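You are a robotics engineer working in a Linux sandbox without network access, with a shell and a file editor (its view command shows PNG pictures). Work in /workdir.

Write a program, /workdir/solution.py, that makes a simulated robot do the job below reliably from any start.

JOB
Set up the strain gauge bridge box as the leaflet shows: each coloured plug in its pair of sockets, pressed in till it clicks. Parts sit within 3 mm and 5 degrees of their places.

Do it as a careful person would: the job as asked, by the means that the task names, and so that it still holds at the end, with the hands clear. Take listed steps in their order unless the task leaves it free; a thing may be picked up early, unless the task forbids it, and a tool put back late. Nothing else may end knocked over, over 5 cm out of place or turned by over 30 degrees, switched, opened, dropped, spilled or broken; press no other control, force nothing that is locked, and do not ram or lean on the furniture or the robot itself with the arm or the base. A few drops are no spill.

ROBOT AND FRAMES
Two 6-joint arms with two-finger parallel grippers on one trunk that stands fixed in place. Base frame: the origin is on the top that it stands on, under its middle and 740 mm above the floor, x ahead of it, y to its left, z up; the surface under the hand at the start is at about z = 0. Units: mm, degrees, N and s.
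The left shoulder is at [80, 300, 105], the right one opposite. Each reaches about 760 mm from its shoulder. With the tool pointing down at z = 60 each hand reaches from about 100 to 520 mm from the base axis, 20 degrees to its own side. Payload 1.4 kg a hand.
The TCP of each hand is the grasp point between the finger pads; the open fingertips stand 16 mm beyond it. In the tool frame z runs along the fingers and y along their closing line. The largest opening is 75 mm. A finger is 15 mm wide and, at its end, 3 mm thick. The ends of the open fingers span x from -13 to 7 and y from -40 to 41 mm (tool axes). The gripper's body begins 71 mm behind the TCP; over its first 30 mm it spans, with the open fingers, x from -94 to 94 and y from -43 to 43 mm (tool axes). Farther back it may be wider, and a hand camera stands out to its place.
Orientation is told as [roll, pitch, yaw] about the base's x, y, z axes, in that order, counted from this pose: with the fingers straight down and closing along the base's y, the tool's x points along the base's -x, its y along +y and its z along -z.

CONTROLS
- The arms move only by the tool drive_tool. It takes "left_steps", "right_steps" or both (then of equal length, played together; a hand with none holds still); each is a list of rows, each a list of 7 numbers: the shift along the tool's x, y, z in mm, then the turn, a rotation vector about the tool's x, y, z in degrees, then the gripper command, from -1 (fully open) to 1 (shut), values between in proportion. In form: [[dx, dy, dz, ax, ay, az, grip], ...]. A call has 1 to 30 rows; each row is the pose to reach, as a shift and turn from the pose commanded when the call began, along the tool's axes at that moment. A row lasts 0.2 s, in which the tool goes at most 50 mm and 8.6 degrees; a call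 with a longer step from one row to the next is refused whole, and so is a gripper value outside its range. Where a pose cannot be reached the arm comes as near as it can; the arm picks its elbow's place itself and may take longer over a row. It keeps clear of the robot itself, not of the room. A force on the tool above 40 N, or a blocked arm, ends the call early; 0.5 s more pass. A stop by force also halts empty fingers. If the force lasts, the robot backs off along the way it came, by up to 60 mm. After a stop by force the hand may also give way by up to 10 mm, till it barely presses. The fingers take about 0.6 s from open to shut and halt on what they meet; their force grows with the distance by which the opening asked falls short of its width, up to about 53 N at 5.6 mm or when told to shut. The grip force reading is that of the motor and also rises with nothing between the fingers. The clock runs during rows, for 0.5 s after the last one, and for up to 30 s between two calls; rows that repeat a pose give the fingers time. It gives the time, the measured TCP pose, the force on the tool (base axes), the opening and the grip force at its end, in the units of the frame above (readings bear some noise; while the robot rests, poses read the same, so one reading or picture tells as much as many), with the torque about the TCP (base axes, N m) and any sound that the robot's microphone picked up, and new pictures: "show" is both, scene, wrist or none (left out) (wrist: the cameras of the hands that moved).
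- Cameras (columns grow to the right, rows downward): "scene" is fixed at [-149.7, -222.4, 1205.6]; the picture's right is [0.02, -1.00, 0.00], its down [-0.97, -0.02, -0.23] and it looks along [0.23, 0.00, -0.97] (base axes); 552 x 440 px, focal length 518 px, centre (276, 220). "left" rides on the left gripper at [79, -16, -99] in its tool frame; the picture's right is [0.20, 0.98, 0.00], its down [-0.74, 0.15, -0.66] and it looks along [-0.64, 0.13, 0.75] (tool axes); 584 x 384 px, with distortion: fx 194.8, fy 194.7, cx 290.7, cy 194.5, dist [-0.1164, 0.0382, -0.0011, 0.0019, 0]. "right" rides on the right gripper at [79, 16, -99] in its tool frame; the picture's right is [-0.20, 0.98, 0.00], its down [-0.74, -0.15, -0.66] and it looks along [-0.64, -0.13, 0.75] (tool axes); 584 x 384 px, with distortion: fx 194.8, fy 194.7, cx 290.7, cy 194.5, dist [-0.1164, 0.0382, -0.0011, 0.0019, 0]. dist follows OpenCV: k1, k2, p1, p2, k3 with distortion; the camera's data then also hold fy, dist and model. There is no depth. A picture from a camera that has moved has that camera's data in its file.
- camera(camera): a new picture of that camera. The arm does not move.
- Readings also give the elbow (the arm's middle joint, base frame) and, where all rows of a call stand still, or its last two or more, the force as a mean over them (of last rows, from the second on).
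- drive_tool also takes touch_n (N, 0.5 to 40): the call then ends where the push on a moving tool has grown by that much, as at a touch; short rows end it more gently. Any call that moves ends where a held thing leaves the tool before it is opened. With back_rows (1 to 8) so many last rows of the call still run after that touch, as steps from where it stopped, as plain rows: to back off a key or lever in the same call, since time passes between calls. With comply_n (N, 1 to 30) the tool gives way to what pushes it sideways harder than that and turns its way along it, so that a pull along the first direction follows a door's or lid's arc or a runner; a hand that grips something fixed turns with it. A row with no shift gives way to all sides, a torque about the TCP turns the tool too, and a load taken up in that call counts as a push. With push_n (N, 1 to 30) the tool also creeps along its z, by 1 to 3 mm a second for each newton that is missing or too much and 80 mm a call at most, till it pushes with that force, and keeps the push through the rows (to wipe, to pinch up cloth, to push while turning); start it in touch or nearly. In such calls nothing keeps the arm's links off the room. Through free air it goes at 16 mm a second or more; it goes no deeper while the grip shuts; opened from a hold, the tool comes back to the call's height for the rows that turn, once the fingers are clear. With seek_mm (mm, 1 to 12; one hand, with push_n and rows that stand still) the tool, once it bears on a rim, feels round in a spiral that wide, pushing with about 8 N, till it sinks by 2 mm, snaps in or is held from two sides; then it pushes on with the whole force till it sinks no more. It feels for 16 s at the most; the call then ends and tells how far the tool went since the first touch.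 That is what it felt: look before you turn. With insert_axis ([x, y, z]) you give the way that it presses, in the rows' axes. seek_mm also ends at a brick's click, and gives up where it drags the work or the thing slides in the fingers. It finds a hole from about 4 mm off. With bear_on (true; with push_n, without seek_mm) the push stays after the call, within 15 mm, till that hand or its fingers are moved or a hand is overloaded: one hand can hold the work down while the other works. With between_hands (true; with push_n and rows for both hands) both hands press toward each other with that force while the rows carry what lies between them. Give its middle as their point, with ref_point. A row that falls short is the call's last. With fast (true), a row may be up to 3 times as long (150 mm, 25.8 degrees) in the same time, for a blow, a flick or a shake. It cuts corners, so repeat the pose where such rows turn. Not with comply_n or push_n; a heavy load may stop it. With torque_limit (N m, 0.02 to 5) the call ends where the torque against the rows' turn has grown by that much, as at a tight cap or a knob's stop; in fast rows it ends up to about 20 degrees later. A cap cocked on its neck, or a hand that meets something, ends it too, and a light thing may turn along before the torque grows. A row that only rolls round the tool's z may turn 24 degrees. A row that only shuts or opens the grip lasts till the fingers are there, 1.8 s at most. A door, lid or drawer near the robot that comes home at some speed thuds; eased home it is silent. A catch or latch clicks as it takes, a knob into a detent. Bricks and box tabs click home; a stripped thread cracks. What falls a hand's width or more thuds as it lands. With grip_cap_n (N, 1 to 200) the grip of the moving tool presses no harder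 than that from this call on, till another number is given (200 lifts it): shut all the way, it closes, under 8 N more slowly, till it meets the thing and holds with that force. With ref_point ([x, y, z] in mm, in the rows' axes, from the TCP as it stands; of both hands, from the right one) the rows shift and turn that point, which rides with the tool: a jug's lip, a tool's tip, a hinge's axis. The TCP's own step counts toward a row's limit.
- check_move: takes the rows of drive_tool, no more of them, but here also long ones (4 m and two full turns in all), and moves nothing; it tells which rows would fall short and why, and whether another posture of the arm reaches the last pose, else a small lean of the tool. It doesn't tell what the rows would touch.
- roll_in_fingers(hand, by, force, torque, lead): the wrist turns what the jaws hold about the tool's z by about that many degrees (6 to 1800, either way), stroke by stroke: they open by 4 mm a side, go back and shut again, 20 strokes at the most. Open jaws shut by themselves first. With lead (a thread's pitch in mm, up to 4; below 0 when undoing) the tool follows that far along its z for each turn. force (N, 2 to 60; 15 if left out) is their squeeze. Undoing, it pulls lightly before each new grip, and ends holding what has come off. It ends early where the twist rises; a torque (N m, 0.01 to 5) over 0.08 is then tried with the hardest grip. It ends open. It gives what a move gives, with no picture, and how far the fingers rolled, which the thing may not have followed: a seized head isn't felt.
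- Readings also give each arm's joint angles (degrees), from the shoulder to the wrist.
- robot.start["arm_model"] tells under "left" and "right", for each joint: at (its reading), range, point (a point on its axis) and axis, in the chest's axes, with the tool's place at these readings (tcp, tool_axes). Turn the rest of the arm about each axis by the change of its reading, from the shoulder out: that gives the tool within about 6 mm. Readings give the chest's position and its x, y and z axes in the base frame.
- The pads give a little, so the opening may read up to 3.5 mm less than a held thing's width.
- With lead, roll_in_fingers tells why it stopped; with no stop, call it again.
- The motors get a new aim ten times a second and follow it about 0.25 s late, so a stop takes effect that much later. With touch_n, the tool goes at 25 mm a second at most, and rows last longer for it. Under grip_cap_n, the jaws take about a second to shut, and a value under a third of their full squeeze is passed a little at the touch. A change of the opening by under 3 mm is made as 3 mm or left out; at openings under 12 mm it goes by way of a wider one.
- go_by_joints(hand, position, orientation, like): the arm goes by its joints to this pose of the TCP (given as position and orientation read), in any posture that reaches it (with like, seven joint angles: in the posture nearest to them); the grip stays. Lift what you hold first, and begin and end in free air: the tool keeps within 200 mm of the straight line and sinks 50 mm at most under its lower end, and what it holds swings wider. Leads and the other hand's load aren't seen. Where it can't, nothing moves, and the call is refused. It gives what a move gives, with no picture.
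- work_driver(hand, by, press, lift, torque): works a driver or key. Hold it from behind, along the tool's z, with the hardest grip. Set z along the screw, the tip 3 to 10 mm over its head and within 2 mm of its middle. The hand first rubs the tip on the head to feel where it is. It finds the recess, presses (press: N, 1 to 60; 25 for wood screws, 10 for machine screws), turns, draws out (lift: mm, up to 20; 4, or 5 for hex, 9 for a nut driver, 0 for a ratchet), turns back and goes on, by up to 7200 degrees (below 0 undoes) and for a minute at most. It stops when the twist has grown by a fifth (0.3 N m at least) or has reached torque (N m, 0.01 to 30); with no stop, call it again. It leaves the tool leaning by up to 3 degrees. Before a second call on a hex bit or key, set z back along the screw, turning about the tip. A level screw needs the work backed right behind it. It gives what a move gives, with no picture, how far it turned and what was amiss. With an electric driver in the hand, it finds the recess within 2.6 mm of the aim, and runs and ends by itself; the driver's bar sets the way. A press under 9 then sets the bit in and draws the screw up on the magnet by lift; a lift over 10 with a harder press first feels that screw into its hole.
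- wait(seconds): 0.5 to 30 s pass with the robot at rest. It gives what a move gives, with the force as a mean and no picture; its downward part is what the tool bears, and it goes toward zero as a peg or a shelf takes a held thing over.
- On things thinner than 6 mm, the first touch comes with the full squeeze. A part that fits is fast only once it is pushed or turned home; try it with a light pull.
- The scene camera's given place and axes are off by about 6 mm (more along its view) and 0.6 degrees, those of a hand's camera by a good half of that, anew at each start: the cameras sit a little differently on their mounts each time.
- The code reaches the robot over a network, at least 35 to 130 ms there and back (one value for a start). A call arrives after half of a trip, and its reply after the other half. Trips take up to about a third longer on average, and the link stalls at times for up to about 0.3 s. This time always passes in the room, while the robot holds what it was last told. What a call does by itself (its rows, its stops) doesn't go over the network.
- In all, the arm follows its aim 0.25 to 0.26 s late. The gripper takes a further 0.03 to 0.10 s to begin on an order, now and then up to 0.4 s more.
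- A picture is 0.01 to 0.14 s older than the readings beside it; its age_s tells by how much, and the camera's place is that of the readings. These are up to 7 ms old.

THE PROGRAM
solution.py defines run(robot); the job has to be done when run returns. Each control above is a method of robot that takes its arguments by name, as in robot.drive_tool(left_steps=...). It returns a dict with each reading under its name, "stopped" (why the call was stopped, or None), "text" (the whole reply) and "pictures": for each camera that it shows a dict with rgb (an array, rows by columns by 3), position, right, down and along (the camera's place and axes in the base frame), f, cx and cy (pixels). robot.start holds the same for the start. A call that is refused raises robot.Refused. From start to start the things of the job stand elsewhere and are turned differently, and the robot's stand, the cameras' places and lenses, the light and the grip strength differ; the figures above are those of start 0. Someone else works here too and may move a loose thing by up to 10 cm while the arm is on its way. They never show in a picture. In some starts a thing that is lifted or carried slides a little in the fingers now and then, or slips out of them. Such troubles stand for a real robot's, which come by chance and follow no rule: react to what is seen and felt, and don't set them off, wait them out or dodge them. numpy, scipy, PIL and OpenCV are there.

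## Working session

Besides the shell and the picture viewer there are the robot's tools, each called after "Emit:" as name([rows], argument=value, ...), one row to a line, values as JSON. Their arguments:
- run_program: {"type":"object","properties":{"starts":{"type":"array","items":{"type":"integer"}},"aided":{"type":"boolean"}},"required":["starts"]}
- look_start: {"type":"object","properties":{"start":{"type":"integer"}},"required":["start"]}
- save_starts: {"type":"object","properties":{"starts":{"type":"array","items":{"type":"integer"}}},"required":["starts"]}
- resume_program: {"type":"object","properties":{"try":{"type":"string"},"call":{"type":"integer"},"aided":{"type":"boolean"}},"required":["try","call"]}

Start 0 reads:
time: 0.0
left_position: [395.0, 296.4, 116.8]
left_orientation: [-0.2, 1.2, 0.0]
left_contact_force: [-0.3, -0.3, 0.5]
left_torque: [-0.04, -0.01, 0.0]
left_opening: 75.1
left_finger_force: 0.0
left_joint angles: [0.4, 25.1, 0.0, 75.9, 80.2, 89.8, 0.4]
left_elbow: [191.9, 299.1, 344.0]
right_position: [396.2, -296.4, 121.6]
right_orientation: [0.2, 1.6, 0.1]
right_contact_force: [0.6, -0.3, 0.0]
right_torque: [0.01, -0.02, 0.03]
right_opening: 75.1
right_finger_force: 0.0
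right_joint angles: [0.4, 25.9, 0.0, 73.8, 81.9, 89.8, 0.4]
right_elbow: [195.0, -298.9, 342.9]
chest position: [-0.2, 0.1, 105.0]
chest axes: [[1.0, 0.0, 0.0], [0.0, 1.0, 0.0], [0.0, 0.0, 1.0]]
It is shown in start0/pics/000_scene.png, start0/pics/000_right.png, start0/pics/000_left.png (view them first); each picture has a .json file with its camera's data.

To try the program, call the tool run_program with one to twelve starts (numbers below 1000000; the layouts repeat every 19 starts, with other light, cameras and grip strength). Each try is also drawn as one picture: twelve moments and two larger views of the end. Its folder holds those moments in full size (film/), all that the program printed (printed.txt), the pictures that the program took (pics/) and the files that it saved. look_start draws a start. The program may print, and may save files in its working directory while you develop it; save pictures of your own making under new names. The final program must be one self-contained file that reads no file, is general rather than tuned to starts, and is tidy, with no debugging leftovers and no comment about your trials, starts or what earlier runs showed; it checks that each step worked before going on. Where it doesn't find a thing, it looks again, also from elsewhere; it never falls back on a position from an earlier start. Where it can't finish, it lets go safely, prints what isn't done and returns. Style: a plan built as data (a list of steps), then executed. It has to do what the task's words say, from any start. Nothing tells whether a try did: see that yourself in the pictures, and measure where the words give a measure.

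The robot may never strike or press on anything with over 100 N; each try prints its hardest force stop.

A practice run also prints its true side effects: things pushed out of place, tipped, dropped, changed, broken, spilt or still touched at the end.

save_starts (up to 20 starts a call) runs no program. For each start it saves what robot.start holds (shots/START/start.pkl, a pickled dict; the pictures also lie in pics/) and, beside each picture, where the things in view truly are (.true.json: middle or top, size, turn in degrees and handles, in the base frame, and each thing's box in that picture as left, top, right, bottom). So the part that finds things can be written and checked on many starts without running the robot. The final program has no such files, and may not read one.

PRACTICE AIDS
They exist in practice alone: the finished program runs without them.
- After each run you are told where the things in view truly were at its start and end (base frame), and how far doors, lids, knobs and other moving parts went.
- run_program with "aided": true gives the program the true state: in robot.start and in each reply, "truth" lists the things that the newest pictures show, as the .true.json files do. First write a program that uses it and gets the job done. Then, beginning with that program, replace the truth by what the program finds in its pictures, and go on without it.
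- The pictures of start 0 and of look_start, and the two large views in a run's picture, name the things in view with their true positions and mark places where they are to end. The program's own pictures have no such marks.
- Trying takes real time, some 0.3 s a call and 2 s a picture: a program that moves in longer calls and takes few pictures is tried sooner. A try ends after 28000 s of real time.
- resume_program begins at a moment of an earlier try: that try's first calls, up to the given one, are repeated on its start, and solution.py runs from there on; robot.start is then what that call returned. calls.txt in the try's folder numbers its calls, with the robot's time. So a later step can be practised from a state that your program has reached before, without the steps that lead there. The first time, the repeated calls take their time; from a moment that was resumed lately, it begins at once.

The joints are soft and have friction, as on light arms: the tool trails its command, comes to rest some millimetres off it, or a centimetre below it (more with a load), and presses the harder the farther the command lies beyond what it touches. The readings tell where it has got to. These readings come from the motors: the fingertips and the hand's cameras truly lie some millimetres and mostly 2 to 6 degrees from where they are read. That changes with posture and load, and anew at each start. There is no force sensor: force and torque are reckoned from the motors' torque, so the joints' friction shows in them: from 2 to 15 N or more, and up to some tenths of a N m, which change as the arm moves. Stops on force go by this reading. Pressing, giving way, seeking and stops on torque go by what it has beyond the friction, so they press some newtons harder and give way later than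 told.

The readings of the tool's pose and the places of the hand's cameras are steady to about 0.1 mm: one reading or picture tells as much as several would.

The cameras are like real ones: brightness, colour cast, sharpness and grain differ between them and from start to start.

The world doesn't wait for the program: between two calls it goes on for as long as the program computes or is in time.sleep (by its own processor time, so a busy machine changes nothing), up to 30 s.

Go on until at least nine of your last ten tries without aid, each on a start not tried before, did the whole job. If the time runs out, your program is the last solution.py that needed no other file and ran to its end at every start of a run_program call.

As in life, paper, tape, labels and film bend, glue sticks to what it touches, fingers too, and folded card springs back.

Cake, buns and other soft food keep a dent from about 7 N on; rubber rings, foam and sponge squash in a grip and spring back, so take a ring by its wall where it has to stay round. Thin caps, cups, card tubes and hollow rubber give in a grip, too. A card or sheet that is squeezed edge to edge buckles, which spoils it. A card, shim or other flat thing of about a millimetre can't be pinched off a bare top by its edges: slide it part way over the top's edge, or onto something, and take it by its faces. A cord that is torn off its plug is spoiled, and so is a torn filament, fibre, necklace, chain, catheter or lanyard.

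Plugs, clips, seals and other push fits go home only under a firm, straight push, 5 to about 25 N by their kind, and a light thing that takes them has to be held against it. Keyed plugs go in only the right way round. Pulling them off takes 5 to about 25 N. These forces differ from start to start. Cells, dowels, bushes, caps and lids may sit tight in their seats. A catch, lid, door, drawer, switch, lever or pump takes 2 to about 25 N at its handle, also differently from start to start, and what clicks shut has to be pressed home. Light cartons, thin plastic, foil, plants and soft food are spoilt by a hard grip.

```bash
cd /workdir; ls -laR . | head -50; cat start0/pics/*.json; nproc; python3 -V
```

```text
.:
total 16
drwxr-xr-x  4 agent agent 4096 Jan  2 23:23 .
drwxr-xr-x 22 root  root  4096 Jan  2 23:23 ..
drwxr-xr-x  2 agent agent 4096 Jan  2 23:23 pics
drwxr-xr-x  3 agent agent 4096 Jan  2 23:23 start0

./pics:
total 8
drwxr-xr-x 2 agent agent 4096 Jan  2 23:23 .
drwxr-xr-x 4 agent agent 4096 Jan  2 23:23 ..

./start0:
total 12
drwxr-xr-x 3 agent agent 4096 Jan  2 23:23 .
drwxr-xr-x 4 agent agent 4096 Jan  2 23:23 ..
drwxr-xr-x 2 agent agent 4096 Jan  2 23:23 pics

./start0/pics:
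total 972
drwxr-xr-x 2 agent agent   4096 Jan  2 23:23 .
drwxr-xr-x 3 agent agent   4096 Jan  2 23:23 ..
-rw-r--r-- 1 agent agent    272 Jan  1  1970 000_left.json
-rw-r--r-- 1 agent agent 346687 Jan  1  1970 000_left.png
-rw-r--r-- 1 agent agent    277 Jan  1  1970 000_right.json
-rw-r--r-- 1 agent agent 281543 Jan  1  1970 000_right.png
-rw-r--r-- 1 agent agent    195 Jan  1  1970 000_scene.json
-rw-r--r-- 1 agent agent 341513 Jan  1  1970 000_scene.png
{"position": [316.4, 279.9, 217.8], "right": [-0.2022, 0.9793, 0.0003], "down": [0.7526, 0.1552, 0.64], "along": [0.6266, 0.1297, -0.7684], "f": 194.8, "cx": 290.7, "cy": 194.5, "fy": 194.7, "dist": [-0.1164, 0.0382, -0.0011, 0.0019, 0], "model": "radial", "age_s": 0.109}{"position": [321.2, -281.4, 223.8], "right": [0.2023, 0.9793, -0.0024], "down": [0.7566, -0.1547, 0.6353], "along": [0.6218, -0.1303, -0.7723], "f": 194.8, "cx": 290.7, "cy": 194.5, "fy": 194.7, "dist": [-0.1164, 0.0382, -0.0011, 0.0019, 0], "model": "radial", "age_s": 0.117}{"position": [-149.7, -222.4, 1205.6], "right": [0.0195, -0.9998, 0.0], "down": [-0.972, -0.019, -0.2343], "along": [0.2342, 0.0046, -0.9722], "f": 518.5, "cx": 276.0, "cy": 220.0, "age_s": 0.11}2
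Python 3.13.15
```

View /workdir/start0/pics/000_scene.png

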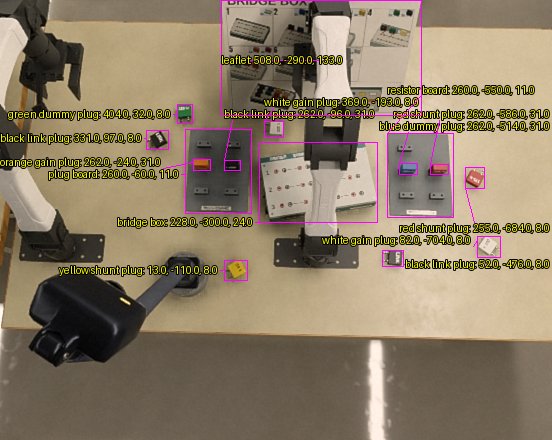

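View /workdir/start0/pics/000_right.png

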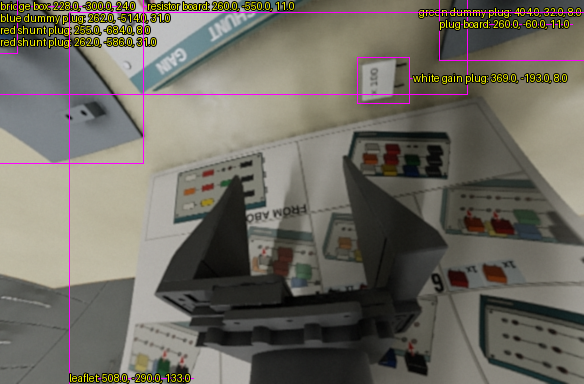

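View /workdir/start0/pics/000_left.png

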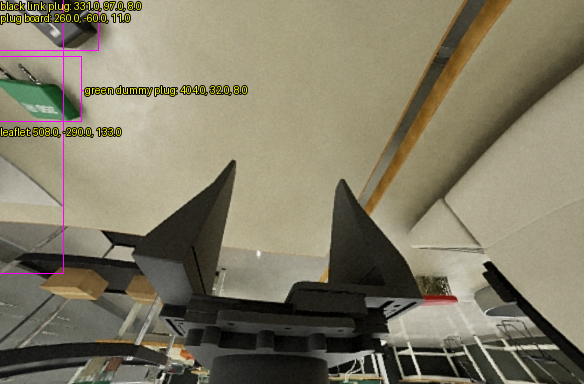

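Emit:
save_starts(starts=[0,1,2,3,4,5,6,7,8,9,10,11,12,13,14,15,16,17,18,19])

```text
shots/0: start.pkl, pics/000_scene.true.json, pics/000_right.true.json, pics/000_left.true.json
shots/1: start.pkl, pics/000_scene.true.json, pics/000_right.true.json, pics/000_left.true.json
shots/2: start.pkl, pics/000_scene.true.json, pics/000_right.true.json, pics/000_left.true.json
shots/3: start.pkl, pics/000_scene.true.json, pics/000_right.true.json, pics/000_left.true.json
shots/4: start.pkl, pics/000_scene.true.json, pics/000_right.true.json, pics/000_left.true.json
shots/5: start.pkl, pics/000_scene.true.json, pics/000_right.true.json, pics/000_left.true.json
shots/6: start.pkl, pics/000_scene.true.json, pics/000_right.true.json, pics/000_left.true.json
shots/7: start.pkl, pics/000_scene.true.json, pics/000_right.true.json, pics/000_left.true.json
shots/8: start.pkl, pics/000_scene.true.json, pics/000_right.true.json, pics/000_left.true.json
shots/9: start.pkl, pics/000_scene.true.json, pics/000_right.true.json, pics/000_left.true.json
shots/10: start.pkl, pics/000_scene.true.json, pics/000_right.true.json, pics/000_left.true.json
shots/11: start.pkl, pics/000_scene.true.json, pics/000_right.true.json, pics/000_left.true.json
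shots/12: start.pkl, pics/000_scene.true.json, pics/000_right.true.json, pics/000_left.true.json
shots/13: start.pkl, pics/000_scene.true.json, pics/000_right.true.json, pics/000_left.true.json
shots/14: start.pkl, pics/000_scene.true.json, pics/000_right.true.json, pics/000_left.true.json
shots/15: start.pkl, pics/000_scene.true.json, pics/000_right.true.json, pics/000_left.true.json
shots/16: start.pkl, pics/000_scene.true.json, pics/000_right.true.json, pics/000_left.true.json
shots/17: start.pkl, pics/000_scene.true.json, pics/000_right.true.json, pics/000_left.true.json
shots/18: start.pkl, pics/000_scene.true.json, pics/000_right.true.json, pics/000_left.true.json
shots/19: start.pkl, pics/000_scene.true.json, pics/000_right.true.json, pics/000_left.true.json
```

Emit:
look_start(start=1)

```text
time: 0.0
left_position: [396.8, 296.7, 116.8]
left_orientation: [-0.2, 0.7, 0.0]
left_contact_force: [0.9, 0.4, 0.0]
left_torque: [0.05, -0.01, -0.01]
left_opening: 75.0
left_finger_force: 0.0
left_joint angles: [0.4, 25.1, 0.0, 75.8, 79.8, 89.8, 0.4]
left_elbow: [191.9, 298.9, 344.1]
right_position: [396.1, -296.4, 121.6]
right_orientation: [0.3, 1.7, 0.1]
right_contact_force: [0.5, 0.7, -0.3]
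right_torque: [-0.01, 0.01, -0.01]
right_opening: 75.0
right_finger_force: 0.0
right_joint angles: [0.4, 26.0, 0.0, 73.6, 82.1, 89.7, 0.3]
right_elbow: [196.0, -299.1, 342.0]
chest position: [-0.1, 0.0, 104.8]
chest axes: [[1.0, 0.0, 0.0], [0.0, 1.0, 0.0], [0.0, 0.0, 1.0]]
pictures: runs/002_start1/pics/000_scene.png, runs/002_start1/pics/000_right.png, runs/002_start1/pics/000_left.png
```

```bash
cd /workdir; ls -R shots/0 runs; cat shots/0/pics/*.true.json; python3 -c "
import pickle
d=pickle.load(open('shots/0/start.pkl','rb'))
for k,v in d.items():
    if k!='pictures': print(k,':',v)
for k,v in d['pictures'].items():
    print(k,{a:(b if a!='rgb' else b.shape) for a,b in v.items()})
"; pip list 2>/dev/null; free -g
```

```text
runs:
002_start1

runs/002_start1:
pics

runs/002_start1/pics:
000_left.json
000_left.png
000_right.json
000_right.png
000_scene.json
000_scene.png

shots/0:
pics
start.pkl

shots/0/pics:
000_left.json
000_left.png
000_left.true.json
000_right.json
000_right.png
000_right.true.json
000_scene.json
000_scene.png
000_scene.true.json
{"time_s": 0.0, "things": [{"name": "bridge box", "centre": [228.0, -300.0, 24.0], "size": [256.0, 150.0, 48.0], "yaw": -80.0, "tilt": 0, "foot_top_z": [0.0, 48.0]}, {"name": "black link plug", "centre": [262.0, -96.0, 31.0], "size": [34.0, 16.0, 46.0], "yaw": -90.0, "tilt": 0, "foot_top_z": [8.0, 54.0]}, {"name": "blue dummy plug", "centre": [262.0, -514.0, 31.0], "size": [34.0, 16.0, 46.0], "yaw": -90.0, "tilt": 0, "foot_top_z": [8.0, 54.0]}, {"name": "yellow shunt plug", "centre": [13.0, -110.0, 8.0], "size": [34.0, 16.0, 46.0], "yaw": 33.0, "tilt": 90, "foot_top_z": [0.0, 16.0]}, {"name": "white gain plug", "centre": [369.0, -193.0, 8.0], "size": [34.0, 16.0, 46.0], "yaw": -2.0, "tilt": 90, "foot_top_z": [0.0,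 16.0]}, {"name": "black link plug", "centre": [52.0, -476.0, 8.0], "size": [34.0, 16.0, 46.0], "yaw": -5.0, "tilt": 90, "foot_top_z": [0.0, 16.0]}, {"name": "green dummy plug", "centre": [404.0, 32.0, 8.0], "size": [34.0, 16.0, 46.0], "yaw": 96.0, "tilt": 90, "foot_top_z": [0.0, 16.0], "box": [-15, 56, 81, 121]}, {"name": "red shunt plug", "centre": [255.0, -684.0, 8.0], "size": [34.0, 16.0, 46.0], "yaw": -119.0, "tilt": 90, "foot_top_z": [0.0, 16.0]}, {"name": "orange gain plug", "centre": [262.0, -24.0, 31.0], "size": [34.0, 16.0, 46.0], "yaw": -90.0, "tilt": 0, "foot_top_z": [8.0, 54.0]}, {"name": "black link plug", "centre": [331.0, 97.0, 8.0], "size": [34.0, 16.0, 46.0], "yaw": 32.0, "tilt": 90, "foot_top_z": [0.0, 16.0], "box": [-51, -76, 98, 50]}, {"name": "red shunt plug", "centre": [262.0, -586.0, 31.0], "size": [34.0, 16.0, 46.0], "yaw": -90.0, "tilt": 0, "foot_top_z": [8.0, 54.0]}, {"name": "white gain plug", "centre": [82.0, -704.0, 8.0], "size": [34.0, 16.0, 46.0], "yaw": 144.0, "tilt": 90, "foot_top_z": [0.0, 16.0]}, {"name": "leaflet", "centre": [508.0, -290.0, 133.0], "size": [420.0, 193.0, 265.0], "yaw": -89.0, "tilt": 0, "foot_top_z": [0.0, 265.0], "box": [-522, -42, 63, 273]}, {"name": "plug board", "centre": [260.0, -60.0, 11.0], "size": [150.0, 210.0, 22.0], "yaw": -90.0, "tilt": 0, "foot_top_z": [0.0, 22.0], "box": [-933, -616, -45, 22]}, {"name": "resistor board", "centre": [260.0, -550.0, 11.0], "size": [150.0, 210.0, 22.0], "yaw": -90.0, "tilt": 0, "foot_top_z": [0.0, 22.0]}]}{"time_s": 0.0, "things": [{"name": "bridge box", "centre": [228.0, -300.0, 24.0], "size": [256.0, 150.0, 48.0], "yaw": -80.0, "tilt": 0, "foot_top_z": [0.0, 48.0], "box": [-196, -261, 467, 94]}, {"name": "black link plug", "centre": [262.0, -96.0, 31.0], "size": [34.0, 16.0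, 46.0], "yaw": -90.0, "tilt": 0, "foot_top_z": [8.0, 54.0]}, {"name": "blue dummy plug", "centre": [262.0, -514.0, 31.0], "size": [34.0, 16.0, 46.0], "yaw": -90.0, "tilt": 0, "foot_top_z": [8.0, 54.0], "box": [-278, -76, 17, 53]}, {"name": "yellow shunt plug", "centre": [13.0, -110.0, 8.0], "size": [34.0, 16.0, 46.0], "yaw": 33.0, "tilt": 90, "foot_top_z": [0.0, 16.0]}, {"name": "white gain plug", "centre": [369.0, -193.0, 8.0], "size": [34.0, 16.0, 46.0], "yaw": -2.0, "tilt": 90, "foot_top_z": [0.0, 16.0], "box": [357, 57, 409, 103]}, {"name": "black link plug", "centre": [52.0, -476.0, 8.0], "size": [34.0, 16.0, 46.0], "yaw": -5.0, "tilt": 90, "foot_top_z": [0.0, 16.0]}, {"name": "green dummy plug", "centre": [404.0, 32.0, 8.0], "size": [34.0, 16.0, 46.0], "yaw": 96.0, "tilt": 90, "foot_top_z": [0.0, 16.0], "box": [591, -63, 848, 85]}, {"name": "red shunt plug", "centre": [255.0, -684.0, 8.0], "size": [34.0, 16.0, 46.0], "yaw": -119.0, "tilt": 90, "foot_top_z": [0.0, 16.0], "box": [-545, -81, -184, 84]}, {"name": "orange gain plug", "centre": [262.0, -24.0, 31.0], "size": [34.0, 16.0, 46.0], "yaw": -90.0, "tilt": 0, "foot_top_z": [8.0, 54.0]}, {"name": "black link plug", "centre": [331.0, 97.0, 8.0], "size": [34.0, 16.0, 46.0], "yaw": 32.0, "tilt": 90, "foot_top_z": [0.0, 16.0]}, {"name": "red shunt plug", "centre": [262.0, -586.0, 31.0], "size": [34.0, 16.0, 46.0], "yaw": -90.0, "tilt": 0, "foot_top_z": [8.0, 54.0], "box": [-553, -92, -85, 67]}, {"name": "white gain plug", "centre": [82.0, -704.0, 8.0], "size": [34.0, 16.0, 46.0], "yaw": 144.0, "tilt": 90, "foot_top_z": [0.0, 16.0]}, {"name": "leaflet", "centre": [508.0, -290.0, 133.0], "size": [420.0, 193.0, 265.0], "yaw": -89.0, "tilt": 0, "foot_top_z": [0.0, 265.0], "box": [69, 12, 1526, 1005]}, {"name": "plug board",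 "centre": [260.0, -60.0, 11.0], "size": [150.0, 210.0, 22.0], "yaw": -90.0, "tilt": 0, "foot_top_z": [0.0, 22.0], "box": [439, -512, 1292, 60]}, {"name": "resistor board", "centre": [260.0, -550.0, 11.0], "size": [150.0, 210.0, 22.0], "yaw": -90.0, "tilt": 0, "foot_top_z": [0.0, 22.0], "box": [-933, -616, 143, 163]}]}{"time_s": 0.0, "things": [{"name": "bridge box", "centre": [228.0, -300.0, 24.0], "size": [256.0, 150.0, 48.0], "yaw": -80.0, "tilt": 0, "foot_top_z": [0.0, 48.0], "box": [259, 142, 377, 222]}, {"name": "black link plug", "centre": [262.0, -96.0, 31.0], "size": [34.0, 16.0, 46.0], "yaw": -90.0, "tilt": 0, "foot_top_z": [8.0, 54.0], "box": [224, 160, 240, 170]}, {"name": "blue dummy plug", "centre": [262.0, -514.0, 31.0], "size": [34.0, 16.0, 46.0], "yaw": -90.0, "tilt": 0, "foot_top_z": [8.0, 54.0], "box": [399, 163, 417, 174]}, {"name": "yellow shunt plug", "centre": [13.0, -110.0, 8.0], "size": [34.0, 16.0, 46.0], "yaw": 33.0, "tilt": 90, "foot_top_z": [0.0, 16.0], "box": [224, 260, 247, 280]}, {"name": "white gain plug", "centre": [369.0, -193.0, 8.0], "size": [34.0, 16.0, 46.0], "yaw": -2.0, "tilt": 90, "foot_top_z": [0.0, 16.0], "box": [264, 121, 283, 137]}, {"name": "black link plug", "centre": [52.0, -476.0, 8.0], "size": [34.0, 16.0, 46.0], "yaw": -5.0, "tilt": 90, "foot_top_z": [0.0, 16.0], "box": [382, 250, 403, 266]}, {"name": "green dummy plug", "centre": [404.0, 32.0, 8.0], "size": [34.0, 16.0, 46.0], "yaw": 96.0, "tilt": 90, "foot_top_z": [0.0, 16.0], "box": [177, 104, 192, 123]}, {"name": "red shunt plug", "centre": [255.0, -684.0, 8.0], "size": [34.0, 16.0, 46.0], "yaw": -119.0, "tilt": 90, "foot_top_z": [0.0, 16.0], "box": [465, 167, 484, 188]}, {"name": "orange gain plug", "centre": [262.0, -24.0, 31.0], "size": [34.0, 16.0, 46.0], "yaw":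 -90.0, "tilt": 0, "foot_top_z": [8.0, 54.0], "box": [193, 159, 210, 170]}, {"name": "black link plug", "centre": [331.0, 97.0, 8.0], "size": [34.0, 16.0, 46.0], "yaw": 32.0, "tilt": 90, "foot_top_z": [0.0, 16.0], "box": [146, 130, 168, 149]}, {"name": "red shunt plug", "centre": [262.0, -586.0, 31.0], "size": [34.0, 16.0, 46.0], "yaw": -90.0, "tilt": 0, "foot_top_z": [8.0, 54.0], "box": [430, 164, 448, 174]}, {"name": "white gain plug", "centre": [82.0, -704.0, 8.0], "size": [34.0, 16.0, 46.0], "yaw": 144.0, "tilt": 90, "foot_top_z": [0.0, 16.0], "box": [477, 236, 500, 257]}, {"name": "leaflet", "centre": [508.0, -290.0, 133.0], "size": [420.0, 193.0, 265.0], "yaw": -89.0, "tilt": 0, "foot_top_z": [0.0, 265.0], "box": [221, 0, 421, 115]}, {"name": "plug board", "centre": [260.0, -60.0, 11.0], "size": [150.0, 210.0, 22.0], "yaw": -90.0, "tilt": 0, "foot_top_z": [0.0, 22.0], "box": [185, 129, 251, 213]}, {"name": "resistor board", "centre": [260.0, -550.0, 11.0], "size": [150.0, 210.0, 22.0], "yaw": -90.0, "tilt": 0, "foot_top_z": [0.0, 22.0], "box": [387, 133, 453, 217]}]}stopped : None
text : time: 0.0
left_position: [395.0, 296.4, 116.8]
left_orientation: [-0.2, 1.2, 0.0]
left_contact_force: [-0.3, -0.3, 0.5]
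left_torque: [-0.04, -0.01, 0.0]
left_opening: 75.1
left_finger_force: 0.0
left_joint angles: [0.4, 25.1, 0.0, 75.9, 80.2, 89.8, 0.4]
left_elbow: [191.9, 299.1, 344.0]
right_position: [396.2, -296.4, 121.6]
right_orientation: [0.2, 1.6, 0.1]
right_contact_force: [0.6, -0.3, 0.0]
right_torque: [0.01, -0.02, 0.03]
right_opening: 75.1
right_finger_force: 0.0
right_joint angles: [0.4, 25.9, 0.0, 73.8, 81.9, 89.8, 0.4]
right_elbow: [195.0, -298.9, 342.9]
chest position: [-0.2, 0.1, 105.0]
chest axes: [[1.0, 0.0, 0.0], [0.0, 1.0, 0.0], [0.0, 0.0, 1.0]]
time : 0.0
left_position : [395.0, 296.4, 116.8]
left_orientation : [-0.2, 1.2, 0.0]
left_contact_force : [-0.3, -0.3, 0.5]
left_torque : [-0.04, -0.01, 0.0]
left_opening : 75.1
left_finger_force : 0.0
left_joint angles : [0.4, 25.1, 0.0, 75.9, 80.2, 89.8, 0.4]
left_elbow : [191.9, 299.1, 344.0]
right_position : [396.2, -296.4, 121.6]
right_orientation : [0.2, 1.6, 0.1]
right_contact_force : [0.6, -0.3, 0.0]
right_torque : [0.01, -0.02, 0.03]
right_opening : 75.1
right_finger_force : 0.0
right_joint angles : [0.4, 25.9, 0.0, 73.8, 81.9, 89.8, 0.4]
right_elbow : [195.0, -298.9, 342.9]
chest position : [-0.2, 0.1, 105.0]
chest axes : [[1.0, 0.0, 0.0], [0.0, 1.0, 0.0], [0.0, 0.0, 1.0]]
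arm_model : {'left': {'at': [0.41, 25.14, 0.0, 75.88, 80.2, 89.77, 0.38], 'range': [[-148.0, 173.0], [-88.0, 118.0], [0.0, 0.0], [2.0, 175.0], [-88.0, 88.0], [2.0, 178.0], [-118.0, 118.0]], 'point': [[60.0, 300.0, -40.9], [80.0, 299.8, 0.0], [80.0, 299.8, 0.0], [192.2, 299.0, 239.0], [444.1, 297.2, 251.1], [482.0, 297.0, 176.2], [441.8, 297.1, 141.8]], 'axis': [[0.0, 0.0, -1.0], [0.0072, 1.0, 0.0], [0.0, 0.0, 0.0], [0.0072, 1.0, 0.0], [0.0072, 1.0, 0.0], [0.9997, -0.0072, -0.0214], [0.0214, 0.0039, 0.9998]], 'slides': [False, False, False, False, False, False, False], 'tcp': [395.0, 296.6, 11.8], 'tool_axes': [[-0.9998, 0.0007, 0.0214], [0.0006, 1.0, -0.0039], [-0.0214, -0.0039, -0.9998]]}, 'right': {'at': [0.42, 25.9, 0.0, 73.8, 81.89, 89.76, 0.36], 'range': [[-148.0, 173.0], [-88.0, 118.0], [0.0, 0.0], [2.0, 175.0], [-88.0, 88.0], [2.0, 178.0], [-118.0, 118.0]], 'point': [[60.0, -300.0, -40.9], [80.0, -299.8, 0.0], [80.0, -299.8, 0.0], [195.3, -299.0, 237.5], [446.9, -297.1, 255.4], [484.3, -296.9, 180.3], [443.9, -297.0, 146.1]], 'axis': [[0.0, 0.0, 1.0], [-0.0073, 1.0, 0.0], [0.0, 0.0, 0.0], [-0.0073, 1.0, 0.0], [-0.0073, 1.0, 0.0], [-0.9996, -0.0073, 0.0278], [-0.0279, 0.0039, -0.9996]], 'slides': [False, False, False, False, False, False, False], 'tcp': [396.2, -296.6, 16.4], 'tool_axes': [[-0.9996, -0.001, 0.0279], [-0.0009, 1.0, 0.004], [-0.0279, 0.0039, -0.9996]]}}
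scene {'position': array([-149.7, -222.4, 1205.6]), 'right': array([ 0.0195, -0.9998,  0.    ]), 'down': array([-0.972 , -0.019 , -0.2343]), 'along': array([ 0.2342,  0.0046, -0.9722]), 'f': 518.5, 'cx': 276.0, 'cy': 220.0, 'age_s': 0.11, 'rgb': (440, 552, 3)}
right {'position': array([ 321.2, -281.4,  223.8]), 'right': array([ 0.2023,  0.9793, -0.0024]), 'down': array([ 0.7566, -0.1547,  0.6353]), 'along': array([ 0.6218, -0.1303, -0.7723]), 'f': 194.8, 'cx': 290.7, 'cy': 194.5, 'fy': 194.7, 'dist': array([-0.1164,  0.0382, -0.0011,  0.0019,  0.    ]), 'model': 'radial', 'age_s': 0.117, 'rgb': (384, 584, 3)}
left {'position': array([316.4, 279.9, 217.8]), 'right': array([-2.022e-01,  9.793e-01,  3.000e-04]), 'down': array([0.7526, 0.1552, 0.64  ]), 'along': array([ 0.6266,  0.1297, -0.7684]), 'f': 194.8, 'cx': 290.7, 'cy': 194.5, 'fy': 194.7, 'dist': array([-0.1164,  0.0382, -0.0011,  0.0019,  0.    ]), 'model': 'radial', 'age_s': 0.109, 'rgb': (384, 584, 3)}
               total        used        free      shared  buff/cache   available
Mem:               3           0           3           0           0           3
Swap:              0           0           0
```

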